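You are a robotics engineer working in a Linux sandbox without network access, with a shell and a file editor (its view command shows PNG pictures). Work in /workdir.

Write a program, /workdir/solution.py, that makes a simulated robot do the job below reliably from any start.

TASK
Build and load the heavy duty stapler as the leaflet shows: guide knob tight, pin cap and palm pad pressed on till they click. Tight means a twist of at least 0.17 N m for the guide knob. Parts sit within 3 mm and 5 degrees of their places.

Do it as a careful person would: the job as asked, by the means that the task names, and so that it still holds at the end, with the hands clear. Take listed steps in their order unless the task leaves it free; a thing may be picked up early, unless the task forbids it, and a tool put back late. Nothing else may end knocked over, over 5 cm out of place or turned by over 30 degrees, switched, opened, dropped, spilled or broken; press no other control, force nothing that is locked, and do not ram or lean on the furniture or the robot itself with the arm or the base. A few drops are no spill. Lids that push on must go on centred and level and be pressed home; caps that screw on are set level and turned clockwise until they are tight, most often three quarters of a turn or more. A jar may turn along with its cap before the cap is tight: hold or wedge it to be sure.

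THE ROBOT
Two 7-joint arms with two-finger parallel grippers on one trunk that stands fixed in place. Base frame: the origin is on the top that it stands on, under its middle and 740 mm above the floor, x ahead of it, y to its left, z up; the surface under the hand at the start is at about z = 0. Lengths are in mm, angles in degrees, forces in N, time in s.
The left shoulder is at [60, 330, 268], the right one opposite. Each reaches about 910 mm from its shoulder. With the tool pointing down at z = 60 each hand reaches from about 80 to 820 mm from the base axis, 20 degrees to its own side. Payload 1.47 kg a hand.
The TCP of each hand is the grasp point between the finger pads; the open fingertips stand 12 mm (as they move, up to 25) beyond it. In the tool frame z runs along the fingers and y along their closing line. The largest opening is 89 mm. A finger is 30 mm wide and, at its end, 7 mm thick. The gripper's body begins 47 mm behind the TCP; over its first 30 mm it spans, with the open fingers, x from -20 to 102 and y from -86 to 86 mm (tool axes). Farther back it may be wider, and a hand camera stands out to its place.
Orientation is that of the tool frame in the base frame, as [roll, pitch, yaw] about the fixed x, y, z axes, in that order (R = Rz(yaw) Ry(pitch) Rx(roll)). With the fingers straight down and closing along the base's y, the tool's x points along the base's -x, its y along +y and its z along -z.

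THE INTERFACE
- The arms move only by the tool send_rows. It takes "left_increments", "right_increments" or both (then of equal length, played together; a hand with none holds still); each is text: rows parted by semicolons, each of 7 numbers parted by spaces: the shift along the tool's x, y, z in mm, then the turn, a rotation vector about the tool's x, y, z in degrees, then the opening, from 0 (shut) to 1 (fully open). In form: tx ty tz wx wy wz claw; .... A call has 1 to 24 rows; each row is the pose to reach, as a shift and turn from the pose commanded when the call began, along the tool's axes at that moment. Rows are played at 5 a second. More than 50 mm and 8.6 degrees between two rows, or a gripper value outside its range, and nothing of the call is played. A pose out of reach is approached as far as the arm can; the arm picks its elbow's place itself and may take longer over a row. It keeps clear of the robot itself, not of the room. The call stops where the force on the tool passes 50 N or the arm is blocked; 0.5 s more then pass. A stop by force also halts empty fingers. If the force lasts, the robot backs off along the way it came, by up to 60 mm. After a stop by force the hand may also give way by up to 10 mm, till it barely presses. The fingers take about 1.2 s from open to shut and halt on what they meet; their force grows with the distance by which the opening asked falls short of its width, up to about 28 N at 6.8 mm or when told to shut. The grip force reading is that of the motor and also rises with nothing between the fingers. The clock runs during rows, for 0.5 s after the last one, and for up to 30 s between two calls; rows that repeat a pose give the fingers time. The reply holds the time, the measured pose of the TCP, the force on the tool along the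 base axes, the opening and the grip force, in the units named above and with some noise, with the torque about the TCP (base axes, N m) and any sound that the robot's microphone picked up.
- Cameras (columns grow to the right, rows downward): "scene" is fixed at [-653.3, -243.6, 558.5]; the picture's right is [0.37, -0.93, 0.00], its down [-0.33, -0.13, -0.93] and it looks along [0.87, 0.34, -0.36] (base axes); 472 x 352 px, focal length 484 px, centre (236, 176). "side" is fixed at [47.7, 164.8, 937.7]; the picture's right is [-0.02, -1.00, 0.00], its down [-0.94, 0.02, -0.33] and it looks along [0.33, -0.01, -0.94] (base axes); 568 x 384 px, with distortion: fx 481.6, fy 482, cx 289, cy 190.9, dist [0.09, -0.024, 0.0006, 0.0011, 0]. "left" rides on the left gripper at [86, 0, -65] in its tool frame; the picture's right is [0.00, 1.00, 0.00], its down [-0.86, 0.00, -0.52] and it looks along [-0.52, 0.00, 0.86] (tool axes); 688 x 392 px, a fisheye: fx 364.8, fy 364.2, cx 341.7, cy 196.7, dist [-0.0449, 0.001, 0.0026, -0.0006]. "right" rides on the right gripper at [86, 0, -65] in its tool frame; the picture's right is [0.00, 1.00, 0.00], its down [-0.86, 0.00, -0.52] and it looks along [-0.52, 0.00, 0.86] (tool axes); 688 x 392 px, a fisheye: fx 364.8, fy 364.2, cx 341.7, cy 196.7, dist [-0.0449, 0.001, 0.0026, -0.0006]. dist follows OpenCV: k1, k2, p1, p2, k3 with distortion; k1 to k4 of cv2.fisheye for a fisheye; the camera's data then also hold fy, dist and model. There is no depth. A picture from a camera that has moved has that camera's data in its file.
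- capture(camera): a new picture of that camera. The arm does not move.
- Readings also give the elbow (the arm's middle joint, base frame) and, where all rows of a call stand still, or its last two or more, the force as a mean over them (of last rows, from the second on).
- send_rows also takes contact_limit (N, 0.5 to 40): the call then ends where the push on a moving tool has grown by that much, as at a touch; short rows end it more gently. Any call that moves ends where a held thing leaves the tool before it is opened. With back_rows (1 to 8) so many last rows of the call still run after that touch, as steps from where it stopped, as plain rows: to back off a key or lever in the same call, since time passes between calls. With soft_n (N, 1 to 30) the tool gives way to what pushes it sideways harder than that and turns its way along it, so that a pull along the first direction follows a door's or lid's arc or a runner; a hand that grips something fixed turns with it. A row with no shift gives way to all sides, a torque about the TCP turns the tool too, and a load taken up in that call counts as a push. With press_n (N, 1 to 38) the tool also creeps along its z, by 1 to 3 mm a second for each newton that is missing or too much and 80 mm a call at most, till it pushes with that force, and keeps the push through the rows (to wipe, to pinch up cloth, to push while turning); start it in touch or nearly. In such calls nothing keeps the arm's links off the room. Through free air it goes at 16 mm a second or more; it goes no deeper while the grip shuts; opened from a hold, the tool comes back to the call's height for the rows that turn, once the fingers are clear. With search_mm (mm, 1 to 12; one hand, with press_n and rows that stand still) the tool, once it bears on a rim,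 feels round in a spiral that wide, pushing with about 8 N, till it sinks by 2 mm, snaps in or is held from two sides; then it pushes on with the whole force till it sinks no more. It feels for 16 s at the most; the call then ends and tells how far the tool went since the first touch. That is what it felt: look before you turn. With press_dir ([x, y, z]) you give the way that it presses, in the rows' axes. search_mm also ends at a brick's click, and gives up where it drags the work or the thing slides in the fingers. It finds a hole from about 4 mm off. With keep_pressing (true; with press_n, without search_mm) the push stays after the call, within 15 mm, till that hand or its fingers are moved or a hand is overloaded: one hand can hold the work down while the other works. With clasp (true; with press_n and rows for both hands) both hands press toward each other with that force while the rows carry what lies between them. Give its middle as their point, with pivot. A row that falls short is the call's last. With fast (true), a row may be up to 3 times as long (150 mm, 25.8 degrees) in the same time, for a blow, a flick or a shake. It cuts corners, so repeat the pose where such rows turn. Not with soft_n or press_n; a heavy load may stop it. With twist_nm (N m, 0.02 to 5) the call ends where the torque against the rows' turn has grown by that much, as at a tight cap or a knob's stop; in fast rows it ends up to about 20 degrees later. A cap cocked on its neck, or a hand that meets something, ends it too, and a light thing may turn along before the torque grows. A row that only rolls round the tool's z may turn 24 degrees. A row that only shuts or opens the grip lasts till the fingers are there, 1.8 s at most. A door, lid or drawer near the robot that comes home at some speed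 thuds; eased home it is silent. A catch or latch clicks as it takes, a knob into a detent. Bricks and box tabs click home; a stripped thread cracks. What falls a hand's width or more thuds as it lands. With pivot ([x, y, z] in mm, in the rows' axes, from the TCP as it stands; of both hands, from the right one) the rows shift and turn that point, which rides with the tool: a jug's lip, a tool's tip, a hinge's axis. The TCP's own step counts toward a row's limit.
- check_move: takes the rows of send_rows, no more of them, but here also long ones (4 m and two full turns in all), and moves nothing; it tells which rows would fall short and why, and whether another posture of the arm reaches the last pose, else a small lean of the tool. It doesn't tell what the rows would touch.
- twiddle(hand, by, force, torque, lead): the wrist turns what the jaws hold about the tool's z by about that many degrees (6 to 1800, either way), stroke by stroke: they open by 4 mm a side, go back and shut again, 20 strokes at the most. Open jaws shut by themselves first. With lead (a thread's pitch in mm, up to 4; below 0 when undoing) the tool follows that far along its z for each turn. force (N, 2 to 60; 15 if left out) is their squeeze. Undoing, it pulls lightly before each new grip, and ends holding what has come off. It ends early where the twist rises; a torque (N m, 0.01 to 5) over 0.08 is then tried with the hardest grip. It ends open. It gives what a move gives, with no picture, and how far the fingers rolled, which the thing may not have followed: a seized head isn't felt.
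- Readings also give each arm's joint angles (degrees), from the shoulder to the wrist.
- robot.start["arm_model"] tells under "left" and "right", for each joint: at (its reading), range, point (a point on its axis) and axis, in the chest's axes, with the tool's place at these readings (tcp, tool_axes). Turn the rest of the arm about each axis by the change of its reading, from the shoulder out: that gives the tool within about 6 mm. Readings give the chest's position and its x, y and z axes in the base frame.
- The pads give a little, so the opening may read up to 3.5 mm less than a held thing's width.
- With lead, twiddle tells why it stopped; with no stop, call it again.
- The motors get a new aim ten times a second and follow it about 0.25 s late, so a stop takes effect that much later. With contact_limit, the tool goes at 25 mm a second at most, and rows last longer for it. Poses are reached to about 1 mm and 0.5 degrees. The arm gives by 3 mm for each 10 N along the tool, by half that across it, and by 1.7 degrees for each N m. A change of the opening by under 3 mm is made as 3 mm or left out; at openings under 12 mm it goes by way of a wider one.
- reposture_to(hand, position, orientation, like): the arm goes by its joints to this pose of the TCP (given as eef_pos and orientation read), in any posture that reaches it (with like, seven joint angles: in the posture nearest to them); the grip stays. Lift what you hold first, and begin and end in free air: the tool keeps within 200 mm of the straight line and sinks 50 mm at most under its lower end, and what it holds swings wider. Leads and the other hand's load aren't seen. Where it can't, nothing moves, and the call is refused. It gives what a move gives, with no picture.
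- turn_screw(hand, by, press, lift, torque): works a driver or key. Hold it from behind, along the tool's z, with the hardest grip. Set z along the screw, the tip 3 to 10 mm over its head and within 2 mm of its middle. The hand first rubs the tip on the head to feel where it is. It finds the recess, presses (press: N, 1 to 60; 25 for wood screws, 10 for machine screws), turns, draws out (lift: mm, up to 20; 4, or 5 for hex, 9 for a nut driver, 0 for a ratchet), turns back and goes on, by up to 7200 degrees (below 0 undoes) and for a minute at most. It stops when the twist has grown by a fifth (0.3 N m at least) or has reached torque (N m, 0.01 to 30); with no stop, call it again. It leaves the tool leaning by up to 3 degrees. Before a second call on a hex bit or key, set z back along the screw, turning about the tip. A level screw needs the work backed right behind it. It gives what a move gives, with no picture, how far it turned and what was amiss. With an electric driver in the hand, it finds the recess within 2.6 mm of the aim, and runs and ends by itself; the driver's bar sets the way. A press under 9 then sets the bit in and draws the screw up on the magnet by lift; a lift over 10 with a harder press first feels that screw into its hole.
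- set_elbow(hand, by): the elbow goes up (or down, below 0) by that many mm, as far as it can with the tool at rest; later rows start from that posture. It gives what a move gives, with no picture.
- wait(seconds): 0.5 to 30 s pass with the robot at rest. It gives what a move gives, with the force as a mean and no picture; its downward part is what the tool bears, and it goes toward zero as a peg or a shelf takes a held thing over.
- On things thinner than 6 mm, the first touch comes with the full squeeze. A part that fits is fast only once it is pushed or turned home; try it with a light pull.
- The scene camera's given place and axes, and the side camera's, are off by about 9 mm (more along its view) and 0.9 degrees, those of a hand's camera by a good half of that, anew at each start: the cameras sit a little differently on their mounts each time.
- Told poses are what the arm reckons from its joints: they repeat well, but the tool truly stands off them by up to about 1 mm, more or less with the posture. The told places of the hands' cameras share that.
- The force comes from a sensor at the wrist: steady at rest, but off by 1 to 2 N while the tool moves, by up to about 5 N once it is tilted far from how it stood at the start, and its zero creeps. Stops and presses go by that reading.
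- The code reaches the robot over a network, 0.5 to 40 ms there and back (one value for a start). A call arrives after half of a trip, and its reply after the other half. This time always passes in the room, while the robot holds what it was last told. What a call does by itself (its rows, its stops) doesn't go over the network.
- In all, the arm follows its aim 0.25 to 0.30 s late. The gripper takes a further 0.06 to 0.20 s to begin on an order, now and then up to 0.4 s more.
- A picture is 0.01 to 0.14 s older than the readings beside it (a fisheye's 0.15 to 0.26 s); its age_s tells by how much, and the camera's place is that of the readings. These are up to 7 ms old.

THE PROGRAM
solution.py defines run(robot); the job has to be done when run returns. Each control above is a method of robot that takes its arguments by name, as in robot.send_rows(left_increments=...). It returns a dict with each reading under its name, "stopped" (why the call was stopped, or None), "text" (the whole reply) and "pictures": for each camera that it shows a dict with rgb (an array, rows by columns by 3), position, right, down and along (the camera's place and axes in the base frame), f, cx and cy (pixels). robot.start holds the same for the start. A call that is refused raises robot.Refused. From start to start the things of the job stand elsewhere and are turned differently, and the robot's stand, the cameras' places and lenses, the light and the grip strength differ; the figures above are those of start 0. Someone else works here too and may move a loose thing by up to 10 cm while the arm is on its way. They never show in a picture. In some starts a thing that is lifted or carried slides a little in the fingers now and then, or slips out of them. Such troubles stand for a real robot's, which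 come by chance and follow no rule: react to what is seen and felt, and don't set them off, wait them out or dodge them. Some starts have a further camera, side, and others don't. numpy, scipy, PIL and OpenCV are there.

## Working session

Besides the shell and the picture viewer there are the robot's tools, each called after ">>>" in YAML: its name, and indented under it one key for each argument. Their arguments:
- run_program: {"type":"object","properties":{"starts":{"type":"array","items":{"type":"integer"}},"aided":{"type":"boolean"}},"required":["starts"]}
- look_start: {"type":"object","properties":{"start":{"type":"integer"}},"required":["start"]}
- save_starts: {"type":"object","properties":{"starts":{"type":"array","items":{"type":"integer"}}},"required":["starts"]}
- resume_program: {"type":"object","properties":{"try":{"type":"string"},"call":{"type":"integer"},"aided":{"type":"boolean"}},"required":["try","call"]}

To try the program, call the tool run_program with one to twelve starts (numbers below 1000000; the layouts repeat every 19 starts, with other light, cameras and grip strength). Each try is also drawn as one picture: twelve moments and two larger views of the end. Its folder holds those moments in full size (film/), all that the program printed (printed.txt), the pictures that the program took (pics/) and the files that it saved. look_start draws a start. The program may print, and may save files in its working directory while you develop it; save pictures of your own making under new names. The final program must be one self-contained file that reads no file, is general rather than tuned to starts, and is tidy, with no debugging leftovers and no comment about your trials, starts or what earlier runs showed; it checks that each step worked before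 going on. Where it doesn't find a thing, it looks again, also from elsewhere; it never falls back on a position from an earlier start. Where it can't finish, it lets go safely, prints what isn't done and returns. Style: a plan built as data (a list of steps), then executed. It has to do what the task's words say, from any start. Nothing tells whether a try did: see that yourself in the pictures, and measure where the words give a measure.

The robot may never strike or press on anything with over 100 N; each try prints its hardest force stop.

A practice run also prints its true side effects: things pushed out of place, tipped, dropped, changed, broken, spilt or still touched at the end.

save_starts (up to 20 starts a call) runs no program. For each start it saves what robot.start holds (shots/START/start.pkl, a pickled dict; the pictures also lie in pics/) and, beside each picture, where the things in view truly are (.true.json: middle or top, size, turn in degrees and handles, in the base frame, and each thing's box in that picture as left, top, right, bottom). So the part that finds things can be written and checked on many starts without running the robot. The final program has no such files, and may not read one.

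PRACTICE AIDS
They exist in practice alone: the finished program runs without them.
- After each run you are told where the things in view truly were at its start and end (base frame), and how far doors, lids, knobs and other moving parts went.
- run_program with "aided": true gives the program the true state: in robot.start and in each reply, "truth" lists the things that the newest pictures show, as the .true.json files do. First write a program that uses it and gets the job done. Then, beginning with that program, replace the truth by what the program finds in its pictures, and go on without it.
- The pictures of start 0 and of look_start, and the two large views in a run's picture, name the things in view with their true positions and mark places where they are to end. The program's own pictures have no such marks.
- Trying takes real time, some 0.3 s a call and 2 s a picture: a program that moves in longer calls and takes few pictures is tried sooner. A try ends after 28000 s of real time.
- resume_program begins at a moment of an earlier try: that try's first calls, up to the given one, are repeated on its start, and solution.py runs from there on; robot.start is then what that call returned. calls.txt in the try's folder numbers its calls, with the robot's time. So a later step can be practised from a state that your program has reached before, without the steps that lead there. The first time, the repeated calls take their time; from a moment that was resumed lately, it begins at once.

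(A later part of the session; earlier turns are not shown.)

```bash
cd /workdir && cat src/10_math.py src/20_shapes.py src/30_hand.py
```

```text
"""Build and load the heavy duty stapler as its leaflet shows.

The left hand does the work; the right hand backs the hinge pin while its cap is pressed on.
Things are found by fitting simple solid models to pictures of the left hand's camera.
PLAN, at the end of this file, lists the steps.  Units: mm, degrees, N, N m.
"""
import copy
import itertools
from dataclasses import dataclass
from functools import cached_property, lru_cache

import cv2
import numpy as np
from scipy import ndimage
from scipy.spatial import ConvexHull
from scipy.spatial.transform import Rotation

inv, norm = np.linalg.inv, np.linalg.norm
X, Y, Z = np.eye(3)


# ---------------------------------------------------------------- poses (4 x 4 matrices)

def unit(v):
    v = np.asarray(v, float)
    return v / (norm(v, axis=-1, keepdims=True) + 1e-12)


def dot(a, b):
    return np.einsum("...i,...i->...", a, b)


def pose(place=(0, 0, 0), axes=np.eye(3)):
    m = np.eye(4)
    m[:3, :3], m[:3, 3] = axes, place
    return m


def shift(x=0.0, y=0.0, z=0.0):
    return pose((x, y, z))


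def turn(rotation_vector):
    return pose(axes=Rotation.from_rotvec(rotation_vector, degrees=True).as_matrix())


def turn_of(m):
    return Rotation.from_matrix(m[:3, :3]).as_rotvec(degrees=True)


def apply(m, points):
    return np.asarray(points, float) @ m[:3, :3].T + m[:3, 3]


def angle(a, b):
    return np.degrees(np.arccos(np.clip(dot(unit(a), unit(b)), -1, 1)))


def swing(a, b):
    """The shortest turn that takes direction a to direction b."""
    axis = np.cross(unit(a), unit(b))
    if norm(axis) < 1e-6:
        axis = np.cross(a, np.eye(3)[np.argmin(np.abs(a))])
    return turn(unit(axis) * angle(a, b))


def nudged(m, step):
    """m shifted by step[:3] and turned about its own origin by step[3:], along the outer axes."""
    return pose(m[:3, 3] + step[:3], turn(step[3:])[:3, :3] @ m[:3, :3])


def step_between(a, b):
    """The step that nudges a to b."""
    return np.r_[b[:3, 3] - a[:3, 3], turn_of(b @ inv(a))]


def apart(a, b):
    step = step_between(a, b)
    return norm(step[:3]), norm(step[3:])


def heading(v):
    return np.degrees(np.arctan2(v[1], v[0]))


def on_table(m):
    return pose(m[:3, 3] * (1, 1, 0)) @ turn(heading(m[:, 0]) * Z)


def grid(*axes):
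    return np.stack(np.meshgrid(*axes, indexing="ij"), -1).reshape(-1, len(axes)).astype(float)


# All poses are kept in the bench's axes: x along the leaflet to its right, y toward it, z up.
BENCH = turn(-135 * Z)
TO_BENCH = inv(BENCH)


# ---------------------------------------------------------------- solid models

class Solid:
    """The convex hull of some points.  Without a paint it only takes up room and hides things."""

    def __init__(self, points, paint=None, fillet=0.0, edged=True):
        self.hull = ConvexHull(points)
        self.corners = self.hull.points[self.hull.vertices]
        self.planes = np.unique(self.hull.equations.round(5), axis=0)
        self.low, self.high = self.corners.min(0), self.corners.max(0)
        self.paint, self.fillet, self.edged = paint, fillet, edged and paint is not None
        self.frame = np.vstack([self.corners] + [row[:3] for row in self.edge_samples(25.0)])

    def distance(self, points):
        return (self.planes[:, :3] @ points.T + self.planes[:, 3:]).max(0)

    def hides(self, points, eye, skin):
        start, end = (self.planes[:, :3] @ p + self.planes[:, 3:] - skin for p in (points.T, eye[:, None]))
        cut = start / (start - end + 1e-12)
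        enter = np.where(start > 0, np.where(end > 0, 2, cut), 0).max(0)
        return enter < np.where((end > 0) & (start <= 0), cut, 1).min(0)

    def depths(self, eye, rays):
        """How far each ray from the eye goes till it meets the solid."""
        slope = np.tensordot(np.float32(self.planes[:, :3]), rays, (1, 2))
        cut = np.float32(self.planes[:, :3] @ eye + self.planes[:, 3])[:, None, None] / (-1e-9 - slope)
        enter, leave = np.where(slope < 0, cut, 0).max(0), np.where(slope < 0, np.inf, cut).min(0)
        return np.where(enter < leave, enter, np.inf)

    def edge_samples(self, spacing):
        """Rows of: point, tangent, the two faces' normals, length (long edges count less), fillet."""
        points, normals = self.hull.points, self.hull.equations[:, :3]
        for i, (triangle, neighbours) in enumerate(zip(self.hull.simplices, self.hull.neighbors)):
            for k, j in enumerate(neighbours):
                if j > i and normals[i] @ normals[j] < 0.9999:
                    a, b = points[np.delete(triangle, k)]
                    count = max(1, round(norm(b - a) / spacing))
                    for share in (np.arange(count) + 0.5) / count:
                        yield np.r_[a + share * (b - a), unit(b - a), normals[i], normals[j],
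                                    min(norm(b - a), np.sqrt(30 * norm(b - a))) / count, self.fillet]

    def face_samples(self, spacing):
        """Rows of: point, normal; one for each square of the spacing."""
        a, b, c = self.hull.points[self.hull.simplices].transpose(1, 0, 2)
        area = np.cumsum(norm(np.cross(b - a, c - a), axis=1) / 2)
        k = np.arange(max(1, round(area[-1] / spacing ** 2))) + 0.5
        face = np.searchsorted(area, k / len(k) * area[-1])
        uv = np.outer(k, (0.7548777, 0.5698403)) % 1
        uv = np.where(uv.sum(1, keepdims=True) > 1, 1 - uv, uv)
        points = a[face] + uv[:, :1] * (b - a)[face] + uv[:, 1:] * (c - a)[face]
        return np.c_[points, self.hull.equations[face, :3]]


def box(x, y, z, *look, **more):
    """Each side is a (from, to) pair or a half width."""
    return Solid(grid(*[s if np.ndim(s) else (-s, s) for s in (x, y, z)]), *look, **more)


def lathe(profile, *look, at=(0, 0), sides=24, **more):
    """A body of revolution about z, from (radius, z) pairs."""
    turns = np.arange(sides) * 2 * np.pi / sides
    return Solid([(at[0] + r * np.cos(t), at[1] + r * np.sin(t), z)
                  for r, z in profile for t in turns], *look, **more)


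def prism(x, outline, *look, **more):
    """An outline of (y, z) pairs drawn out along x."""
    return Solid([(side, y, z) for side in x for y, z in outline], *look, **more)


def bore(centre, normal, radius):
    """Edge samples round the mouth of a hole."""
    turns = np.arange(12) * np.pi / 6
    spokes = apply(swing(Z, normal), np.c_[np.cos(turns), np.sin(turns), 0 * turns])
    return [np.r_[np.add(centre, radius * s), np.cross(normal, s), normal, normal, radius * np.pi / 6, 0]
            for s in spokes]


def line(xs, y, z):
    """Edge samples, 2 mm long, of a line along x that shows from above."""
    return [np.r_[x, y, z, X, Z, Z, 2, 0] for x in xs]


class Shape:
    """A thing made of solids, with sample points on its edges and faces.

    ups: its directions that can point up when it is at rest.  twins: the turns that leave it the same.
    stripes: where its surface shows grooves, a hole or a coil's turns, as rows of: point, normal, direction across them.
    """

    def __init__(self, solids, bores=(), spacing=2.0, ups=(Z,), twins=(np.eye(4),), stripes=()):
        self.solids, self.spacing, self.stripes = solids, spacing, np.reshape(stripes, (-1, 9))
        self.ups, self.twins = unit(ups), np.array(twins)
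        self.corners = np.vstack([s.corners for s in solids])
        self.low, self.high = self.corners.min(0), self.corners.max(0)
        self.radius = norm(self.corners, axis=1).max()
        self.long = self.radius > 100
        self.spots = [75 * Y, -75 * Y] if self.long else [0 * Y]
        edges, faces, paints = [np.reshape(bores, (-1, 14))], [], []
        for solid in solids:
            others = [s for s in solids if s is not solid]
            if solid.edged:
                rows = np.array(list(solid.edge_samples(spacing)))
                aside = 0.3 * unit(rows[:, 6:9] - rows[:, 9:12]) - 0.02 * (rows[:, 6:9] + rows[:, 9:12])
                edges.append(rows[(self.distance(rows[:, :3] + aside, others) > 0)
                                  & (self.distance(rows[:, :3] - aside, others) > 0)])
            rows = solid.face_samples(spacing * 1.25)
            faces.append(rows[self.distance(rows[:, :3] + 0.1 * rows[:, 3:], others) > 0])
            paints += [solid.paint or ""] * len(faces[-1])
        self.edges, self.faces, self.paints = np.vstack(edges), np.vstack(faces), np.array(paints)
        self.skin = np.vstack([self.corners, self.faces[:, :3]])
        painted = np.flatnonzero(self.paints != "")
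        self.probes = painted[::len(painted) // 300 + 1]

    def distance(self, points, solids=None, far=40.0):
        """Signed distance of each point from the shape, never too large, and `far` at the most."""
        result = np.full(len(points), far, float)
        for solid in self.solids if solids is None else solids:
            near = np.all((points > solid.low - far) & (points < solid.high + far), axis=1)
            if near.any():
                result[near] = np.minimum(result[near], solid.distance(points[near]))
        return result

    def hides(self, points, eye, skin=-0.08):
        return np.any([s.hides(points, eye, skin) for s in self.solids], axis=0)

    def apart(self, a, b):
        """Distance and angle between two poses, of which a twin's counts as the same."""
        trace = np.einsum("ij,kij->k", (inv(a) @ b)[:3, :3], self.twins[:, :3, :3]).max()
        return norm(a[:3, 3] - b[:3, 3]), np.degrees(np.arccos(np.clip((trace - 1) / 2, -1, 1)))

    def outline(self, eye):
        """The edge samples seen from the eye: points, tangents, lengths, and which lie on a contour."""
        point, one, two = self.edges[:, :3], self.edges[:, 6:9], self.edges[:, 9:12]
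        sight = unit(eye - point)
        a, b, bend = dot(sight, one), dot(sight, two), dot(one, two)
        contour = (a > 0) != (b > 0)
        seen = np.flatnonzero(contour | ((np.minimum(a, b) > 0.04) & ((bend < 0.75) | (bend > 0.99995))))
        seen = seen[~self.hides(point[seen], eye)]
        rows, contour = self.edges[seen], contour[seen]
        middle = one[seen] + two[seen]
        across = unit(np.cross(sight[seen], rows[:, 3:6]))
        bulge = np.where(contour[:, None], across * np.sign(dot(across, middle))[:, None], unit(middle))
        points = rows[:, :3] + rows[:, 13:] * (bulge - middle / (1 + bend[seen, None]))
        return points, rows[:, 3:6], rows[:, 12], contour


SIDES = (-1, 1)
HALF_TURNS = [turn(a * Z) for a in (0, 180)]
ALL_TURNS = [turn(a * Z) for a in range(0, 360, 2)]
HINGE = np.array([0.0, 118.0, 68.0])

BASE = Shape(
    [Solid([(x * (26 + 10 * np.cos(t)), y * (130 + 10 * np.sin(t)), z) for x in SIDES for y in SIDES
            for t in np.linspace(0, np.pi / 2, 6) for z in (1.5, 18)], "grey", 1.5),
     box(17.7, (96, 140), (18, 54), "grey", edged=False), box(17.7, (135.6, 140), (54, 66), "grey", edged=False),
     box(28, 130, (0, 1.5), "grey", edged=False),
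     box(22, (-10, 14), (17, 18.1)), box((19, 32), (-121, -49), (17, 18.1)),
     lathe([(2.7, 18), (2.7, 32), (1.9, 33)], "grey", at=(0, -78), sides=12),
     lathe([(5.4, 18), (5.4, 32.5), (4.3, 34)], "grey", at=(0, -51), sides=16)]
    + [solid for s in SIDES for solid in (
        lathe([(2.5, 18), (2.5, 24), (1.3, 25.5)], "grey", at=(11 * s, -124), sides=12),
        box((17.7 * s, 23.2 * s), (96, 140), (18, 78), "grey"),
        Solid([(x * s, y, z) for x, z in ((17.7, 78), (23.2, 78), (20.3, 84), (23.2, 84))
               for y in (96, 140)], "grey"),
        prism((17.7 * s, 23.2 * s), [(50.5, 18), (96, 18), (96, 56)], "grey"))],
    [bore(HINGE + 23.2 * s * X, s * X, 4.3) for s in SIDES], spacing=3.0)

ANVIL = Shape([box(18, 13, 5, "steel", 0.5)], [bore((11 * x, 0, 5 * z), z * Z, 3.3) for x in SIDES for z in SIDES],
              ups=(Z, Y, -Z), twins=HALF_TURNS, stripes=[np.r_[s * x, 0, 5, Z, Y] for s in SIDES for x in (2, 3, 4, 5)])

GUIDE = Shape([box(40, 14, (-5, 0), "yellow", 0.4), box(40, (-14, -10.5), (0, 12), "yellow", 0.4)]
              + [box((36.8 * s, 40 * s), 14, (-12, -5), "yellow", 0.4) for s in SIDES],
              [bore((0, 0, 0), Z, 3.6), bore((0, 0, -5), -Z, 3.6)], ups=(Z, Y, (0, -0.44, -0.9)))

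KNOB = Shape([lathe([(12.7, 2), (12.7, 10), (10.8, 12)], "black"), lathe([(7.2, -12), (7.2, 2)], "black")],
             ups=(Z, (0, 0.93, 0.36), -Z), twins=ALL_TURNS)

SPRING = Shape([lathe([(9, -18), (9, 18)], "grey", 1.0)], ups=(Z, Y),
               twins=ALL_TURNS + [m @ turn(180 * X) for m in ALL_TURNS],
               stripes=[np.r_[9 * m[:3, 0] + z * Z, m[:3, 0], Z] for m in ALL_TURNS[::12] for z in range(-14, 15, 4)])

MAGAZINE = Shape(
    [box(11, (-135, -121.5), (-12, 16), "steel", 0.5), box(11, (-121.5, 135), (-10, -7), "steel"),
     box(7.8, (44, 48), (-7, 3), "steel"), lathe([(3, -16), (5, -10)], at=(0, -51), sides=8)]
    + [solid for s in SIDES for solid in (box((7.8 * s, 11 * s), (-121.5, 100), (-7, 3), "steel"),
                                          box((7.8 * s, 11 * s), (100, 135), (-7, 14), "steel"))],
    [bore((11 * s, 118, 4), s * X, 4.3) for s in SIDES], spacing=2.5, ups=(Z, X, -X, -Z))

STRIP = Shape([box(6.5, 22.5, (9, 10), "copper")] + [box((5.5 * s, 6.5 * s), 22.5, (-10, 9), "copper") for s in SIDES],
              ups=(Z, X, -Z), twins=HALF_TURNS)

PUSHER = Shape([box(6.5, (-36, -12), 10.5, "orange", 0.7), box(6.5, (32, 36), (-10.5, 1.5), "steel", 0.5),
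                Solid([(4.5 * np.cos(t), y, 4.5 * np.sin(t) - 4) for y in (-12, 32)
                       for t in np.arange(8) * np.pi / 4], "steel", edged=False)], ups=(Z, X, -X, -Z))

LEVER = Shape(
    [prism((-16.5, 16.5), outline, "blue", 1.3) for outline in (
        [(-137.7, 11.3), (-137.7, 24.7), (-99, 24.7), (-99, 10)],
        [(-99, 10), (-99, 24.7), (-18, 16.7), (-18, 1.5)],
        [(-18, 1.5), (-18, 16.7), (137.7, -1), (137.7, -7.8), (102.5, -7.8)])]
    + [lathe([(4, 24.7), (4, 30), (2.3, 32)], "grey", at=(0, -117), sides=12), box(6, (-124, -118), (-4, 12))]
    + [solid for s in SIDES for solid in (box((8 * s, 16.3 * s), (-33, -21), (-22, 4), "blue", 0.5),
                                          box((12.5 * s, 16.5 * s), (102.5, 137.7), (-31.3, -7.8), "blue", 0.5))],
    [bore((16.5 * s, 120.5, -21), s * X, 4.3) for s in SIDES], spacing=3.0,
    ups=(Z, X, -X, (0, -0.11, -1)))

PIN = Shape([lathe([(9.3, 21.6), (9.3, 34.5), (8.3, 35.5)], "steel"),
             lathe([(1.9, -35.5), (3.8, -32.2), (3.8, 21.6)], "steel", sides=16)], ups=(Y, (0, 1, 0.11)), twins=ALL_TURNS)

CAP = Shape([lathe([(10, -8), (10, 8)], "black", 0.5)], [bore((0, 0, -8), -Z, 4)], ups=(Z, Y, -Z), twins=ALL_TURNS,
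            stripes=[np.r_[-8 * Z, -Z, 1.3 * m[:3, 0]] for m in ALL_TURNS[:90:15]])

PAD = Shape([lathe([(19, -8), (19, 2.5), (13, 6.6), (4, 8)], "red", sides=32)], [bore((0, 0, -8), -Z, 4.5)],
            ups=(Z, Y, -Z), twins=ALL_TURNS)

LEAFLET = Shape([box(210, (-96, -90), (0, 5), "grey", edged=False),
                 prism((-232, 232), [(-95, 0), (-95, 5), (90, 267), (96, 267), (96, 0)])],
                line(range(-204, 205, 4), -96, 3), spacing=5.0)

WALLS = Shape([box((-400, 0), (-900, 400), (0, 900)), box((0, 1600), (0, 400), (0, 900))], spacing=200.0)

SMALL_BOARD = Shape(
    [box(105, 115, (0, 8), "board"), lathe([(4.5, 8), (4.5, 16)], at=(25, 88), sides=8)]
    + [box((x - 4, x + 4), (70, 106), (8, 17)) for x in (-72, -28)]
    + [box((x - 3, x + 3), y, (8, z)) for x in (11, 46)
       for y, z in (((-95, -65), 20), ((-89, -84), 25), ((-76, -71), 25))], spacing=6.0)

LONG_BOARD = Shape(
    [box(65, 140, (0, 8), "board")] + [box((-46, -8), (y - 5, y + 5), (8, 18)) for y in (-96, 99)]
    + [box((13, 57), (-38, -22), (8, 26)), box((13, 57), (108, 128), (8, 17))], spacing=6.0)

ROOM = Shape([lathe([(72, 0), (95, 380)], at=(60, 330 * s), sides=12) for s in SIDES]
             + [lathe([(60, 0), (60, 600)], sides=8)], spacing=100.0)


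def clearance(points, bodies, far=20.0):
    """Each point's distance from the table and from these (shape, pose) pairs, `far` at the most."""
    result = np.minimum(points[:, 2], far)
    for shape, place in bodies:
        local = apply(inv(place), points)
        near = np.all((local > shape.low - far) & (local < shape.high + far), axis=1)
        if near.any():
            result[near] = np.minimum(result[near], shape.distance(local[near], far=far))
    return result


def reach_of(opening):
    """How far the fingertips stand beyond the TCP: the fingers swing on 55 mm links."""
    return np.sqrt(55.0 ** 2 - (opening / 2 - 9.0) ** 2) - 30.0


@lru_cache(maxsize=None)
def fingers(opening):
    tip, half = reach_of(opening), opening / 2
    plate = [(x * a, tip - back) for x in SIDES for a, back in ((15.8, 38), (15.8, 4.2), (14.9, 2.1), (12.8, 1.2))]
    return Shape([solid for s in SIDES for solid in (
        Solid([(x, s * (half + y), z) for x, z in plate for y in (0, 7)], "black"),
        box(8, (s * (half + 7), s * (half + 15)), (tip - 40, tip - 9)),
        box(16, (s * (half + 2), s * (half + 18)), (tip - 58, tip - 38)))], spacing=2.4)


@lru_cache(maxsize=None)
def hand_skin(narrowest, widest):
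    """Points round the room that the hand needs while its fingers move between two openings."""
    tips = reach_of(np.linspace(narrowest, widest, 5))
    tip, root, inner, outer = tips.max(), tips.min() - 38, narrowest / 2 + 1.5, widest / 2 + 2
    fine = [Solid([(x * a, s * y, z) for x in SIDES for a, y, z in corners]) for s in SIDES for corners in (
        [(a, y, z) for a, z in ((14.5, tip), (17.5, tip - 3), (17.5, root)) for y in (inner, outer + 7)],
        [(10, outer, tip - 7), (10, outer + 12, tip - 7), (10, outer + 15, tip - 14), (10, outer + 15, root)])]
    coarse = [prism((-20, 20), [(s * (inner + 2), tip - 36), (s * (outer + 19), tip - 36), (s * (outer + 55), -35),
                                (s * (outer + 55), -80), (s * inner, -80)]) for s in SIDES]
    coarse += [box((-28, 40), 56, (-80, -45)), box(45, 58, (-250, -80)), box((-66, 0), 26, (-130, -82)),
               Solid([(x, 22 * s, z) for s in SIDES for x, z in ((68, -70), (102, -54), (121, -88), (115, -106), (35, -138))])]
    return np.vstack([solid.face_samples(spacing)[:, :3] for solids, spacing in ((fine, 4), (coarse, 14))
                      for solid in solids] + [solid.frame for solid in fine + coarse])


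# ---------------------------------------------------------------- arms and hands

OPEN = 89.0


class Trouble(Exception):
    """Something went otherwise than planned."""


class NoWay(Trouble):
    """A hand has no way to where it should go."""


def downward(facing, lean=0.0):
    """The tool pointing down with its camera on the side of that heading, then leaning so that the camera rises."""
    return turn((facing - 180) * Z) @ turn((180 + lean) * Y)


def raised(place, height):
    return shift(z=max(0.0, height - place[2, 3])) @ place


class Arm:
    """The kinematics of one arm."""

    def __init__(self, start, name):
        model = start["arm_model"][name]
        chest = TO_BENCH @ pose(start["chest position"])
        self.zero, self.limits = np.array(model["at"]), np.transpose(model["range"])
        self.points, self.axes = apply(chest, model["point"]), unit(model["axis"]) @ chest[:3, :3].T
        self.tool = chest @ pose(model["tcp"], Rotation.from_matrix(np.transpose(model["tool_axes"])).as_matrix())

    def chain(self, joints):
        """The tool's pose at these joint angles, and a point and the axis of each joint."""
        turns = Rotation.from_rotvec(self.axes * (joints - self.zero)[:, None], degrees=True).as_matrix()
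        links = np.array(list(itertools.accumulate((pose(p - r @ p, r) for p, r in zip(self.points, turns)), np.matmul)))
        return (links[-1] @ self.tool, dot(links[:, :3, :3], self.points[:, None]) + links[:, :3, 3],
                dot(links[:, :3, :3], self.axes[:, None]))

    def solve(self, goal, joints, upright=0.0):
        """Joint angles for a pose, from these on; `upright` draws the elbow up.  None if it is out of reach."""
        for k in range(60):
            tool, points, axes = self.chain(joints)
            error = step_between(tool, goal) * np.repeat([0.2, 1], 3)
            pull = (np.clip(joints, self.limits[0] + 4, self.limits[1] - 4) - joints
                    - upright * joints[2] * np.eye(7)[2]) * (k < 45)
            jacobian = np.c_[0.2 * np.radians(np.cross(axes, tool[:3, 3] - points)), axes]
            step = pull + jacobian @ np.linalg.solve(jacobian.T @ jacobian + 1e-4 * np.eye(6), error - pull @ jacobian)
            if norm(error) < 0.02 and norm(step) < 0.2:
                return joints
            joints = np.clip(joints + step / max(1, np.abs(step).max() / 25), self.limits[0] + 2, self.limits[1] - 2)
        return None

    def posture(self, goal):
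        """Joint angles for a pose with the elbow up and the wrist well within its range, or None."""
        swivel = heading(apply(BENCH, apply(goal, -250 * Z) - self.points[0])) * self.axes[0, 2]
        seed = np.array([swivel, 0, 0, 110, 0, 70, 0.0])
        tool, _, axes = self.chain(seed)
        roll = ((heading(goal[:3, 1]) - heading(tool[:3, 1])) * axes[6, 2] + 180) % 360 - 180
        for seed[6] in (roll, -roll)[:1 + (abs(roll) > 120)]:
            joints = self.solve(goal, seed.copy(), upright=0.3)
            if joints is not None and abs(joints[6]) < 155 and abs(joints[2]) < 45 and joints[5] > 5:
                return joints
        return None

    def is_clear(self, joints, bodies):
        """Whether there is such a posture, with forearm and wrist off these bodies; the robot keeps clear of itself."""
        if joints is None:
            return False
        points, bodies = self.chain(joints)[1], [body for body in bodies if body[0] is not ROOM]
        gaps = clearance(np.vstack([np.linspace(points[3], points[5], 6), points[6]]), bodies, 85)
        return gaps[:-1].min() >= 85 and gaps[-1] >= 65

    def reaches(self, goal, bodies):
        return self.is_clear(self.posture(goal), bodies)


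class Hand:
    """One hand.  Both hands share the robot's latest readings."""

    def __init__(self, robot, name, readings):
        self.robot, self.name, self.readings = robot, name, readings
        self.arm = Arm(readings, name)
        self.opening, self.tare = OPEN, np.zeros(6)
        self.held_width = None

    @property
    def pose(self):
        axes = Rotation.from_euler("xyz", self.readings[self.name + "_orientation"], degrees=True).as_matrix()
        return TO_BENCH @ pose(self.readings[self.name + "_eef_pos"], axes)

    @property
    def joints(self):
        return np.array(self.readings[self.name + "_joint angles"], float)

    @property
    def width(self):
        return self.readings[self.name + "_gripper_width"]

    @property
    def wrench(self):
        """Force and torque on the tool since it was last weighed."""
        force = self.readings.get(self.name + "_mean force", self.readings[self.name + "_ft_force"])
        return apply(TO_BENCH, [force, self.readings[self.name + "_torque"]]).ravel() - self.tare

    @property
    def heard_click(self):
        return any(word in str(self.readings.get("heard")) for word in ("snap", "click"))

    def call(self, control, **arguments):
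        try:
            reply = getattr(self.robot, control)(**arguments)
        except self.robot.Refused as refusal:
            raise NoWay(f"{control} was refused: {refusal}") from None
        self.readings.update(reply)
        if self.held_width and self.width < self.held_width - 4:
            self.held_width = None
            raise Trouble("it slipped out of the fingers")
        if reply["stopped"] and not {"contact_limit", "twist_nm"} & set(arguments):
            raise Trouble(reply["stopped"])

    def rows(self, steps, origin):
        """The argument of send_rows for these steps, which are along the bench's axes."""
        rows = (np.r_[step[:3] @ origin[:3, :3], step[3:] @ origin[:3, :3], self.opening / OPEN] for step in steps)
        return {self.name + "_increments": ";".join(" ".join(f"{v:.3f}" for v in row) for row in rows)}

    def send(self, **arguments):
        """Play rows; tells whether they ran to their end rather than to a touch or twist that was asked for."""
        self.call("send_rows", **arguments)
        return not self.readings["stopped"]

    def nudge(self, *steps, **limits):
        return self.send(**self.rows(steps, self.pose), **limits)

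    def move(self, *goals, pace=20, **limits):
        """Go through these poses in straight lines, by `pace` mm a row at the most."""
        path = [self.pose]
        for goal in goals:
            start, step = path[-1], step_between(path[-1], goal)
            count = int(max(norm(step[:3]) / pace, norm(step[3:]) / 8)) + 1
            path += [nudged(start, step * (k + 1) / count) for k in range(count)]
        path += path[-1:] * 2
        return all(self.send(**self.rows([step_between(path[k], p) for p in path[k + 1:k + 25]], path[k]), **limits)
                   for k in range(0, len(path) - 1, 24))

    def grip(self, opening):
        self.opening, self.held_width = min(opening, OPEN), None
        self.nudge(np.zeros(6))

    def weigh(self):
        self.call("wait", seconds=0.6)
        self.tare = self.tare + self.wrench

    def reposture(self, goal, joints):
        goal = BENCH @ goal
        self.call("reposture_to", hand=self.name, position=goal[:3, 3].tolist(), like=joints.tolist(),
                  orientation=Rotation.from_matrix(goal[:3, :3]).as_euler("xyz", degrees=True).tolist())

    def travel(self, goal, bodies, load=None):
        """Go to a pose in free air, no higher over the bodies than needed.  load: points of a held thing.

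        The tool swings as the joints take it or, if there is no room for that, keeps to a straight line.
        """
        width = round(self.width)
        points = np.vstack([hand_skin(width, width)[::2]] + ([] if load is None else [load]))
        for straight, height in itertools.product((False, True), range(0, 420, 20)):
            start, end = raised(self.pose, height), raised(goal, height)
            if 0 < height < min(start[2, 3], end[2, 3]):
                continue
            first, last = self.arm.solve(start, self.joints), self.arm.posture(end)
            if first is None or last is None:
                continue
            sweep = np.abs(last - first).max()
            by_joints = load is None and sweep > 25 and not straight
            sag = 50 if by_joints else 15 if sweep > 12 else 0
            postures = np.linspace(first, last, int(sweep / 3) + 2)
            path = np.array([self.arm.chain(joints)[0] for joints in postures])
            if straight:
                path[:, :3, 3] = np.linspace(start[:3, 3], end[:3, 3], len(path))
                postures = list(map(self.arm.solve, path, postures))
            if (clearance(np.vstack([apply(p, points) for p in path]) - sag * Z, bodies, 8).min() < 8
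                    or not all(self.arm.is_clear(joints, bodies) for joints in postures[2:-2])):
                continue
            if by_joints:
                if start[2, 3] > self.pose[2, 3]:
                    self.move(start, pace=30)
                self.reposture(end, last)
                self.call("wait", seconds=0.5)
                return self.move(goal) if end[2, 3] > goal[2, 3] else None
            return self.move(start, *path[1:-1], end, goal, pace=25)
        raise NoWay("there is no free way for the hand")


def press(pushes, most, done=lambda: False):
    """Let each hand push along its direction, ever harder up to `most`, till done; it gives way sideways.

    With `most` at zero the hands ease off instead.  Tells whether it was done.
    """
    held = {hand: hand.pose for hand in pushes}
    lead, patience = next(iter(pushes)), 3 if most else 1
    for _ in range(60):
        loads = [-hand.wrench[:3] @ way for hand, way in pushes.items()]
        wanted = max(min(min(loads) + 5, most), min(loads) - 10)
        misses = {hand: hand.wrench[:3] + wanted * way for hand, way in pushes.items()}
        patience -= wanted == most and max(map(norm, misses.values())) < 2.5
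        if patience <= 0:
            break
        rows = {}
        for hand, miss in misses.items():
            rows |= hand.rows([np.r_[0.28 * miss, 0.6 * turn_of(held[hand] @ inv(hand.pose))]] * 3, hand.pose)
        lead.send(**rows)
        if done():
            return True
    return False
```

```bash
cd /workdir && cat src/40_view.py src/45_find.py
```

```text
# ---------------------------------------------------------------- pictures

def tones_of(rgb):
    """For each pixel, the logarithms of red over green, of green over blue, and of green."""
    level = np.log(cv2.GaussianBlur(rgb.astype(np.float32), (0, 0), 1.0) + 4)
    return level @ np.float32([[1, -1, 0], [0, 1, -1], [0, 1, 0]]).T


# A pixel has a paint as far as each weighted sum of its tones, less the table's, has gone from one bound to the other.
PAINTS = {
    "grey": [((0.55, 0.83, 0), -0.08, -0.2), ((0, 1, 0), -0.7, -0.5)],
    "black": [((0.3, 0.5, 1), -0.5, -0.9), ((1, 0, 0), 0.2, 0.1), ((0, 1, 0), 0.4, 0.2), ((0, 1, 0), -0.7, -0.5)],
    "blue": [((0, 1, 0), -0.42, -0.6)],
    "yellow": [((-3, 1, 0), 0.12, 0.3), ((0, 1, 0), 0.2, 0.4)],
    "copper": [((1, -0.3, 0), 0.03, 0.08), ((1, 0, 0), 0.02, 0.08), ((1, -0.4, 0), 0.32, 0.22)],
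    "orange": [((1, -0.4, 0), 0.17, 0.3), ((1, -1, 0), 0.85, 0.65)],
    "red": [((1, -1, 0), 0.5, 0.75), ((1, 0, 0), 0.3, 0.45)],
    "board": [((1, -0.5, 0), 0.0, -0.03), ((0, 1, 0), -0.2, -0.1)],
}
PAINTS["steel"] = PAINTS["grey"]
LOOK_ALIKES = [{"grey", "steel", "black"}, {"copper", "orange"}, {"orange", "red"}]


class Camera:
    """A hand camera: its pose in the tool frame and the table's tones, both found as the job goes on."""

    def __init__(self, picture, tool):
        axes = Rotation.from_matrix(np.c_[picture["right"], picture["down"], picture["along"]]).as_matrix()
        self.mount = self.told = inv(tool) @ TO_BENCH @ pose(picture["position"], axes)
        self.focal = np.array([picture["f"], picture["fy"]])
        self.centre = np.array([picture["cx"], picture["cy"]])
        self.distortion = np.r_[picture["dist"][::-1], 1]
        self.size = np.array(picture["rgb"].shape[1::-1])
        self.table = np.zeros(2, np.float32)
        spots = (np.dstack(np.meshgrid(*[np.arange(0, n, 2) for n in self.size])) + 0.01 - self.centre) / self.focal
        thetas = np.linspace(0, 1.6, 200)
        theta = np.interp(norm(spots, axis=2), thetas * np.polyval(self.distortion, thetas ** 2), thetas)
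        self.rays = np.float32(np.dstack([unit(spots) * np.sin(theta)[..., None], np.cos(theta)]))

    def project(self, points):
        off_axis = np.hypot(points[..., 0], points[..., 1]) + 1e-9
        theta = np.arctan2(off_axis, points[..., 2])
        scale = theta * np.polyval(self.distortion, np.minimum(theta, 1.6) ** 2) / off_axis
        return self.centre + self.focal * points[..., :2] * scale[..., None]


class View:
    """A picture, with the pose and opening that the hand had."""

    def __init__(self, camera, rgb, tool, opening):
        self.camera, self.rgb, self.tool, self.opening = camera, rgb, tool, opening
        self.fingers = fingers(round(opening, 1))
        level = cv2.GaussianBlur(rgb.astype(np.float32), (0, 0), 0.7)
        channels = level @ np.float32([[1, 1, 1], [3.5, -3.5, 0], [1.5, 1.5, -3]]).T / 3
        self.slopes = [cv2.Sobel(channels, -1, 1 - k, k, scale=1 / 8) for k in (0, 1)]
        self.grain = np.median(norm(self.slopes[0][::3, ::3], axis=2))
        self.paints, self.patches, self.taken = {}, {}, {}
        self.known_edges = np.zeros(rgb.shape[:2], np.uint8)
        self.depth = np.full(camera.rays.shape[:2], np.inf, np.float32)

    @property
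    def frame(self):
        return self.tool @ self.camera.mount

    @property
    def eye(self):
        return self.frame[:3, 3]

    def project(self, points):
        return self.camera.project(apply(inv(self.frame), points))

    def painted(self, paint):
        """For each pixel, from -1 to 1: how surely it has that paint."""
        if paint not in self.paints:
            tones = tones_of(self.rgb)
            tones[..., :2] -= self.camera.table
            some = tones[::4, ::4].reshape(-1, 3)
            tones[..., 2] -= np.median(some[np.argsort(norm(some[:, :2], axis=1))[:len(some) // 3], 2])
            self.paints[paint] = np.float16(2 * np.prod([np.clip((tones @ np.float32(weights) - a) / (b - a), 0, 1)
                                                         for weights, a, b in PAINTS[paint]], axis=0) - 1)
        return self.paints[paint]

    def draw(self, shape, place):
        """For each solid in view: its paint, a window of the picture at half size, and its depths there."""
        back = inv(place) @ self.frame
        for solid in shape.solids:
            pixels = self.project(apply(place, solid.frame)) / 2
            low, high = np.int32(np.clip([pixels.min(0) - 1, pixels.max(0) + 2], 0, self.camera.size // 2))
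            if np.all(low < high):
                window = np.s_[low[1]:high[1], low[0]:high[0]]
                yield solid.paint, window, solid.depths(back[:3, 3], self.camera.rays[window] @ np.float32(back[:3, :3].T))

    def strokes(self, shape, place):
        """The ends, in the picture, of short lines along the shape's edges."""
        points, tangents = shape.outline(apply(inv(place), self.eye))[:2]
        ends = points[:, None] + 0.6 * shape.spacing * np.reshape(SIDES, (2, 1)) * tangents[:, None]
        return np.int32(self.project(apply(place, ends)).round())

    def among(self, bodies):
        """This view, knowing what the fingers and these (shape, pose) pairs cover of it."""
        view = copy.copy(self)
        view.depth, view.known_edges, view.taken = self.depth.copy(), self.known_edges.copy(), {}
        for shape, place in [(self.fingers, self.tool), *bodies]:
            key = id(shape), (inv(place) @ self.frame).tobytes()
            if key not in self.patches:
                self.patches[key] = list(self.draw(shape, place)), list(self.strokes(shape, place))
            patches, strokes = self.patches[key]
            cv2.polylines(view.known_edges, strokes, False, 1, 3)
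            for paint, window, depths in patches:
                view.depth[window] = np.minimum(view.depth[window], depths + 12 * (paint == "board"))
                view.taken.setdefault(paint, np.zeros(view.depth.shape, np.uint8))[window] |= np.isfinite(depths)
        view.depth = cv2.erode(view.depth, None)
        view.taken = {paint: cv2.dilate(mask, None) > 0 for paint, mask in view.taken.items()}
        return view

    def sees(self, points):
        """Which points are in sight, and their columns and rows."""
        pixels = np.int32(self.project(points).round())
        inside = np.clip(pixels, 4, self.camera.size - 5)
        columns, rows = inside.T
        near = norm(points - self.eye, axis=1) < self.depth[rows // 2, columns // 2] + 4
        return np.all(pixels == inside, axis=1) & near, columns, rows

    @cached_property
    def busy(self):
        """For each pixel, 1 if it lies among sharp edges that no known body accounts for, and -1 if not."""
        slope = np.hypot(*(slope[..., 0] for slope in self.slopes))
        edges = (slope > 2 + 1.5 * np.median(slope)) & (cv2.dilate(self.known_edges, None) == 0)
        disc = cv2.getStructuringElement(cv2.MORPH_ELLIPSE, (31, 31))
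        return 2 * np.float32(cv2.morphologyEx(np.uint8(edges), cv2.MORPH_CLOSE, disc)) - 1

    def votes(self, points, paint, by_edges=False):
        """How surely each point is in front of that paint, and whether the view can tell.

        In front of a known body of like paint it can only tell by strange edges.
        """
        seen, columns, rows = self.sees(points)
        values = np.float32(self.painted(paint)[rows, columns])
        for other, mask in self.taken.items():
            alike = other == paint or any({other, paint} <= paints for paints in LOOK_ALIKES)
            if alike and by_edges:
                values = np.where(mask[rows // 2, columns // 2], self.busy[rows, columns], values)
            elif alike or other is None:
                seen &= ~mask[rows // 2, columns // 2]
        return values * seen, seen

    def stripes(self, shape, place):
        """For each of the shape's striped spots that is in sight, from 0 to 1: how clearly it shows stripes."""
        eye, rows = apply(inv(place), self.eye), shape.stripes
        rows = rows[(dot(rows[:, 3:6], unit(eye - rows[:, :3])) > 0.3) & self.sees(apply(place, rows[:, :3]))[0]]
        lines = self.project(apply(place, rows[:, None, :3] + np.arange(-3, 4)[:, None] * rows[:, None, 6:]))
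        along = unit(lines[:, -1:] - lines[:, :1])
        slopes = np.dstack([ndimage.map_coordinates(slope[..., 0], (lines[..., 1], lines[..., 0]), order=1)
                            for slope in self.slopes])
        across, beside = dot(slopes, along), dot(slopes, along[..., ::-1] * (1, -1))
        power = np.maximum(np.minimum(across.max(1), -across.min(1)) - np.abs(beside).mean(1) - 0.7 * self.grain, 0)
        return power / (power + 4)

    def edge_geometry(self, points, tangents):
        """For edge samples: pixel, normal in the picture, and pixels moved along it for each mm."""
        pixels = self.project(points)
        along = unit(self.project(points + 0.1 * tangents) - pixels)
        normals = along[..., ::-1] * (1, -1)
        across = unit(np.cross(points - self.eye, tangents))
        rate = dot(self.project(points + 0.1 * across) - pixels, normals) / 0.1
        return pixels, normals, across * rate[..., None]

    def match_edges(self, shape, place, spread):
        """Look for the shape's edges within about `spread` pixels of where they should be."""
        points, tangents, lengths, contour = shape.outline(apply(inv(place), self.eye))
        points, tangents = apply(place, points), tangents @ place[:3, :3].T
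        seen, columns, rows = self.sees(points)
        lengths = lengths * np.where(self.known_edges[rows, columns], 0.15, 1)
        if seen.sum() < 4:
            return None
        pixels, normals, rates = self.edge_geometry(points[seen], tangents[seen])
        along = normals[:, ::-1] * (1, -1)
        offsets = np.arange(-round(5 * spread) - 2, round(5 * spread) + 3) / 2
        lines = np.vstack([(pixels + k * along)[:, None] + offsets[:, None] * normals[:, None] for k in (-1.5, 0, 1.5)])
        dx, dy = (cv2.remap(slope, np.float32(lines), None, cv2.INTER_LINEAR).reshape(3, len(pixels), -1, 3).mean(0)
                  for slope in self.slopes)
        across, beside = (norm(dx * d[:, :1, None] + dy * d[:, 1:, None], axis=2) for d in (normals, along))
        before, here, after = across[:, :-2], across[:, 1:-1], across[:, 2:]
        power = np.maximum(here - 1.5 * beside[:, 1:-1] - 0.7 * self.grain, 0) * (here > before) * (here >= after)
        found = offsets[1:-1] + 0.25 * np.clip((after - before) / np.maximum(2 * here - before - after, 1e-6), -1, 1)
        strength = power / (power + 4)
        best = np.arange(len(found)), np.argmax(strength * np.exp(-0.5 * (found / spread) ** 2), axis=1)
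        foreshortening = norm(np.cross(unit(points[seen] - self.eye), tangents[seen]), axis=1)
        return Matches(points[seen], rates, found[best], strength[best], lengths[seen] * foreshortening, contour[seen])


@dataclass
class Matches:
    points: np.ndarray
    rates: np.ndarray
    offsets: np.ndarray
    strengths: np.ndarray
    lengths: np.ndarray
    contour: np.ndarray

    def weights(self, spread):
        return (self.strengths * self.lengths * np.where(self.contour, 1, 0.4)
                / (1 + (self.offsets / (0.6 * spread)) ** 2) ** 2)

    def jacobian(self, centre):
        """Pixels moved for each mm and degree by which the points are nudged about a centre."""
        return np.c_[self.rates, np.radians(np.cross(self.points - centre, self.rates))]


def fit(shape, place, views, leeway, spreads=(4, 3, 2, 1.5, 1.2), pivot=None):
    """Move the shape till its edges lie on those in the views.

    leeway tells how far it may go, in mm and degrees, along and about the axes of the pivot.
    """
    start = pose(place[:3, 3]) if pivot is None else pivot
    axes = np.kron(np.eye(2), start[:3, :3])
    prior = axes @ np.diag(3.0 / np.square(leeway)) @ axes.T
    pivot, local = start, inv(start) @ place
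    for spread in spreads:
        left, right = prior.copy(), prior @ step_between(pivot, start)
        for view in views:
            matches = view.match_edges(shape, pivot @ local, spread)
            if matches:
                jacobian = matches.jacobian(pivot[:3, 3])
                weighted = jacobian.T * matches.weights(spread)
                left, right = left + weighted @ jacobian, right + weighted @ matches.offsets
        pivot = nudged(pivot, np.linalg.solve(left, right))
    return pivot @ local


def fit_fingers(camera, views):
    """Shift the camera's mount till the fingers fit what stays dark in all views."""
    still = View(camera, np.sort([view.rgb for view in views], axis=0)[-2], np.eye(4), views[0].opening)
    camera.mount = camera.told
    points, normals = still.fingers.faces[still.fingers.probes, :3], still.fingers.faces[still.fingers.probes, 3:]
    halo = points + 4 * normals
    halo = halo[~still.fingers.hides(2 * halo - still.eye, still.eye, 1.0)]
    offset = max(grid(*[np.arange(-20, 21, 2)] * 3),
                 key=lambda o: still.votes(points + o, "black")[0].mean() - still.votes(halo + o, "black")[0].mean())
    camera.mount = inv(fit(still.fingers, pose(offset), [still], (5, 5, 5, 0.002, 0.002, 0.002))) @ camera.told


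def fit_mount(camera, views, base, spreads):
    """Adjust the camera's mount and the place of the stapler's base on the table till both fit all views."""
    base = on_table(base)
    for spread in spreads:
        left = np.diag(np.r_[spread ** 2 * np.repeat([1, 50], 3), 1, 1, 1e9, 1e9, 1e9, 30])
        right = left @ np.r_[step_between(camera.mount, camera.told), np.zeros(6)]
        for view in views:
            for shape, place in ((BASE, base), (view.fingers, view.tool)):
                matches = view.match_edges(shape, place, spread if shape is BASE else min(spread, 3))
                if matches:
                    jacobian = np.c_[-matches.jacobian(view.eye) @ np.kron(np.eye(2), view.tool[:3, :3]),
                                     matches.jacobian(base[:3, 3]) * (shape is BASE)]
                    weighted = jacobian.T * matches.weights(spread) * (1 if shape is BASE else 0.2)
                    left, right = left + weighted @ jacobian, right + weighted @ matches.offsets
        step = np.linalg.solve(left, right)
        camera.mount, base = nudged(camera.mount, step[:6]), nudged(base, step[6:])
    return base

# ---------------------------------------------------------------- finding things

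FREE = np.array([5, 5, 5, 10, 10, 10.0])
LEVEL = np.array([5, 5, 5, 0.02, 0.02, 10])
SURFACES = (0.0, 8.0, 18.0)
PROBES = 80


def mark_of(sighting):
    return sighting[0]


def agreement(shape, place, views):
    """A mark of about 1 for a good match: are the shape's edges seen, and its paints in its outline but not round it?

    In front of something of like paint, the edges count for the paint too.  Stripes must show where they are due.
    """
    edges, inside, outside = np.array([0, shape.radius / 2]), np.array([0, 0, 10.0]), np.array([0, 10.0])
    stripes = []
    points, normals = shape.faces[shape.probes, :3], shape.faces[shape.probes, 3:]
    halo, paints = points + (4 + shape.radius / 15) * normals, shape.paints[shape.probes]
    for view in views:
        matches = view.match_edges(shape, place, 1.2)
        if matches:
            weights = matches.lengths * np.where(matches.contour, 1, 0.3)
            edges += weights @ (matches.strengths * np.exp(-0.5 * matches.offsets ** 2)), weights.sum()
        eye = apply(inv(place), view.eye)
        sight = unit(eye - points)
        facing = dot(normals, sight)
        mirrors_table = (paints == "steel") & ((2 * facing[:, None] * normals - sight) @ place[2, :3] < 0)
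        shown = (facing > 0.1) & ~mirrors_table & ~shape.hides(points, eye)
        beside = ~shape.hides(2 * halo - eye, eye, 2.0)
        in_sight = view.sees(apply(place, points))[0]
        for paint in set(paints):
            k = shown & (paints == paint)
            votes, told = view.votes(apply(place, points[k]), paint)
            inside += np.array([votes, in_sight[k] & ~told, np.where(in_sight[k], 1, 0.15)]) @ facing[k]
            votes, told = view.votes(apply(place, halo[beside & (paints == paint)]), paint)
            outside += np.maximum(votes, 0).sum(), told.sum()
        if len(shape.stripes):
            stripes += list(view.stripes(shape, place))
    edges = edges[0] / edges[1]
    if len(stripes) > 5:
        edges = min(edges + 0.7 * np.mean(stripes), 0.1 + 3 * np.mean(stripes))
    agreement.last = np.array([edges, inside[0] / inside[2], outside[0] / outside[1]])  # DEV
    return edges + (0.5 * inside[0] + 0.8 * edges * inside[1]) / inside[2] - 0.7 * outside[0] / outside[1]


class Volume:
    """A box of voxels, each holding how far the views agree that it has one of the shape's paints."""

    def __init__(self, shape, views, low, high, step, by_edges=False):
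        self.low, self.step = np.asarray(low, float), step
        axes = [np.arange(a, b, step) for a, b in zip(low, high)]
        self.size, points = np.array([len(a) for a in axes]), grid(*axes)
        paints = list(dict.fromkeys(shape.paints[shape.probes]))
        self.layers = []
        for paint in paints:
            total, count = sum(np.array(view.votes(points, paint, by_edges)) for view in views)
            self.layers.append(ndimage.gaussian_filter(((total - 0.5) / (count + 1)).reshape(self.size), 0.7))
        self.layers = np.array(self.layers)
        k = shape.probes[np.linspace(0, len(shape.probes) - 1, PROBES).astype(int)]
        halo = shape.faces[k, :3] + 14 * shape.faces[k, 3:]
        self.outside, self.normals = shape.distance(halo) > 10, shape.faces[k, 3:]
        self.probes = np.vstack([shape.faces[k, :3], halo])
        self.layer = np.array([paints.index(p) for p in shape.paints[np.r_[k, k]]])

    def peaks(self, radius, count):
        """The middles of the most marked blobs of about that radius."""
        sigma = np.clip(radius / 4, 3, 10) / self.step
        smooth = ndimage.gaussian_filter(np.maximum(self.layers[0] + 0.4, 0), (sigma, sigma, min(sigma, 1)))
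        smooth -= 0.7 * ndimage.uniform_filter(smooth, (round(12 * sigma), round(12 * sigma), 1))
        top = smooth.max(2)
        spots = np.argwhere(top == ndimage.maximum_filter(top, round(4 * sigma) + 1))
        heights = top[tuple(spots.T)]
        spots = spots[np.argsort(-heights)[:min(count, max(1, np.sum(heights > 0.3 * heights.max())))]]
        return self.low + self.step * np.c_[spots, smooth.argmax(2)[tuple(spots.T)]]

    def values(self, places):
        points = self.probes @ places[:, :3, :3].transpose(0, 2, 1) + places[:, None, :3, 3]
        i, j, k = np.clip(np.int32((points - self.low) / self.step + 0.5), 0, self.size - 1).transpose(2, 0, 1)
        values = np.where(points[..., 2] > -2, self.layers[self.layer, i, j, k], -1)
        sideways = self.outside & (np.abs(places[:, 2, :3] @ self.normals.T) < 0.6)
        return values[:, :PROBES].mean(1) - 0.4 * (values[:, PROBES:] * sideways).sum(1) / (sideways.sum(1) + 0.1)

    def climb(self, places, strides, chance):
        """Let each pose wander uphill in ever smaller steps; gives the poses and their values."""
        values = self.values(places)
        for scale in np.geomspace(1, 0.08, 70):
            steps, trials = chance.normal(size=(len(places), 6)) * strides * scale, places.copy()
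            trials[:, :3, 3] += steps[:, :3]
            trials[:, :3, :3] = Rotation.from_rotvec(steps[:, 3:], degrees=True).as_matrix() @ places[:, :3, :3]
            new = self.values(trials)
            places, values = np.where((new > values)[:, None, None], trials, places), np.maximum(new, values)
        return places, values


def mix_ups(shape):
    """Changes of pose in a shape's own frame: turned over, moved along or about an axis, swung about an end."""
    strides = np.diag(np.r_[np.clip((shape.high - shape.low) / 10, 2.5, 4), [min(12, 300 / shape.radius)] * 3])
    changes = [nudged(np.eye(4), k * stride) for k in (1, -1, 2.5, -2.5) for stride in strides]
    flips = [turn(180 * axis) for axis in (X, Y, Z)]
    if shape.long:
        waist = shape.skin[np.abs(shape.skin[:, 1]) < 15, 2]
        flips += [shift(z=waist.min() + waist.max()) @ flip for flip in flips[:2]]
        changes += [shift(y=s * y) @ flip for flip in HALF_TURNS for y in range(8, 25, 4) for s in SIDES]
        changes += [shift(y=end) @ turn(a * axis) @ shift(y=-end)
                    for end in (-120, 120) for axis in (X, Z) for a in (2, -2, 5, -5)]
    return [*flips, *changes, *flips]


class Search:
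    """The search for one shape in some views, among known bodies.  A sighting is a (mark, pose) pair."""

    def __init__(self, shape, views, bodies, tumbles=True):
        self.shape, self.bodies, self.tumbles = shape, bodies, tumbles
        self.views = [view.among(bodies) for view in views]
        self.chance = np.random.default_rng(0)

    def judge(self, guess, leeway, spreads=(4, 3, 2, 1.5, 1.2)):
        """Fit the shape from a guess and mark the result; one that floats, sinks in or lies oddly loses."""
        place = fit(self.shape, guess, self.views, leeway, spreads)
        gap = abs(clearance(apply(place, self.shape.skin), self.bodies).min()) * self.tumbles
        return (agreement(self.shape, place, self.views) - 0.03 * np.clip(gap - 1.5, 0, 15) - 0.06 * (leeway is FREE)
                + 0.02 * place[2, :3] @ self.shape.ups[0]), place

    def guesses(self, volume, spot):
        """Likely poses round a spot, each with the leeway that it has."""
        shape, found = self.shape, []
        around = np.arange(-120, 121, 8) if shape.long else [-10, 0, 10]
        near = spot * (1, 1, 0) + grid(around, around, [1])
        floors = [z for z in SURFACES if np.any(np.abs(clearance(near + z * Z, self.bodies) - 1) < 1.5)]
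        lies = [(swing(up, Z), z - (shape.corners @ up).min())
                for up in shape.ups for z in (floors if self.tumbles else [0])]
        for lie, height in lies + [(swing(shape.ups[0], Z), None), (None, None)] * self.tumbles:
            if lie is None:
                places = np.array([pose(spot, axes) for axes in Rotation.random(48, self.chance).as_matrix()])
            else:
                places = np.array([pose(spot) @ turn(a * Z) @ lie for a in range(0, 360, 15)])
            if height is not None:
                places[:, 2, 3] = height
            strides = np.r_[1, 1, height is None, lie is None, lie is None, 1] * np.repeat([shape.radius / 5, 20], 3)
            places, values = volume.climb(places, strides, self.chance)
            kept = []
            for k in np.argsort(-values):
                if len(kept) < (4 if lie is None else 2) and not any(
                        np.all(np.less(shape.apart(places[k], places[j]), (shape.radius / 4, 22))) for j in kept):
                    kept.append(k)
            found += [(values[k], places[k], FREE if lie is None else LEVEL) for k in kept]
        best = max(value for value, _, leeway in found if leeway is LEVEL)
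        return [(place, leeway) for value, place, leeway in found if value > best - 0.3]

    def scan(self, low, high, step, spots, by_edges=False):
        """The best sighting at each of the likeliest spots between two corners, the best first."""
        volume = Volume(self.shape, self.views, low, high, step, by_edges)
        spreads = (9, 7, 5) * (not self.tumbles) + (4, 3, 2, 1.5, 1.2)
        return sorted((max((self.judge(*guess, spreads) for guess in self.guesses(volume, spot)), key=mark_of)
                       for spot in volume.peaks(self.shape.radius, spots)), key=mark_of, reverse=True)

    def polish(self, sighting):
        """Try to better a sighting by trying the poses that it could be mistaken for."""
        shape, best = self.shape, sighting
        for change in mix_ups(shape):
            guess = best[1] @ change
            ups = (guess[:3, :3] @ shape.twins[:, :3, :3] @ shape.ups.T).transpose(0, 2, 1).reshape(-1, 3)
            levelling = turn_of(swing(ups[np.argmax(ups[:, 2])], Z))
            if norm(levelling) < 15:
                best = max(best, self.judge(nudged(guess, np.r_[0, 0, 0, levelling]), LEVEL), key=mark_of)
            if norm(levelling) > 1.5:
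                best = max(best, self.judge(guess, FREE), key=mark_of)
        return best if best[0] < sighting[0] + 0.04 else self.polish(best)


def find_leaflet(views, bodies, base):
    """The pose of the leaflet, which stands behind the stapler's base."""
    views = [view.among(bodies) for view in views]
    volume = Volume(LEAFLET, views, base[:3, 3] + (-450, 80, 2), base[:3, 3] + (450, 330, 8), 5)
    places = np.array([base @ shift(x, y) @ turn(a * Z)
                       for x, y, a in grid(range(-200, 201, 10), range(230, 350, 5), range(-16, 17, 2))])
    return fit(LEAFLET, places[np.argmax(volume.values(places))], views, (1, 1, 0.02, 0.002, 0.002, 1), (9, 7, 5, 3, 2))


def find_corner(views, bodies):
    """The pose of the room's corner: the walls stand where the table ends, to the left and behind."""
    views, corner = [view.among(bodies) for view in views], np.zeros(3)
    reach = np.arange(0, 400, 5)
    for start, way in (((-720, 150, 0), -X), ((-760, 350, 0), Y)):
        points = start + grid(reach, range(-90, 91, 10)) @ np.array([way, np.cross(Z, way)])
        grey = sum(view.votes(points, "grey")[0] for view in views).reshape(len(reach), -1).sum(1)
        corner += (way @ start + reach[np.argmin(np.cumsum(grey))]) * way
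    return pose(corner)


def find_in_fingers(shape, place, view):
    """The mark and pose of a held part that was at that pose and may have slid or swung between the pads.

    One view tells little of a small part's swing, so that needs strong signs.
    """
    across, up = view.tool[:3, 1], way_out(view.tool)
    skin = apply(place, shape.skin)
    gaps = view.fingers.distance(apply(inv(view.tool), skin))
    pivot = pose(skin[gaps < gaps.min() + 1].mean(0), np.c_[np.cross(across, up), across, up])
    sightings, doubt = [], 0.01 if shape.long else 0.35
    for drop, swung in grid([0, -1.5, 2, 4, 6, 9], [0, -5, 5, -11, 11, -18, 18, -27, 27]):
        moved = pivot @ shift(z=-drop) @ turn(swung * Y)
        for cost, leeway in ((0, (0.1, 0.1, 5, 0.1, 0.1, 0.1)), (doubt, (0.1, 0.1, 5, 0.1, 10, 0.1)),
                             (doubt + 0.08, (5, 0.1, 5, 0.1, 10, 3))):
            if cost or not swung:
                found = fit(shape, moved @ inv(pivot) @ place, [view], leeway, pivot=moved)
                cost += np.dot(apart(place, found), (0.004, 0.003)) + 0.05 * max((found - place)[2, 3] - 1, 0)
                sightings.append((agreement(shape, found, [view]) - cost, found))
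    return max(sightings, key=mark_of)
```

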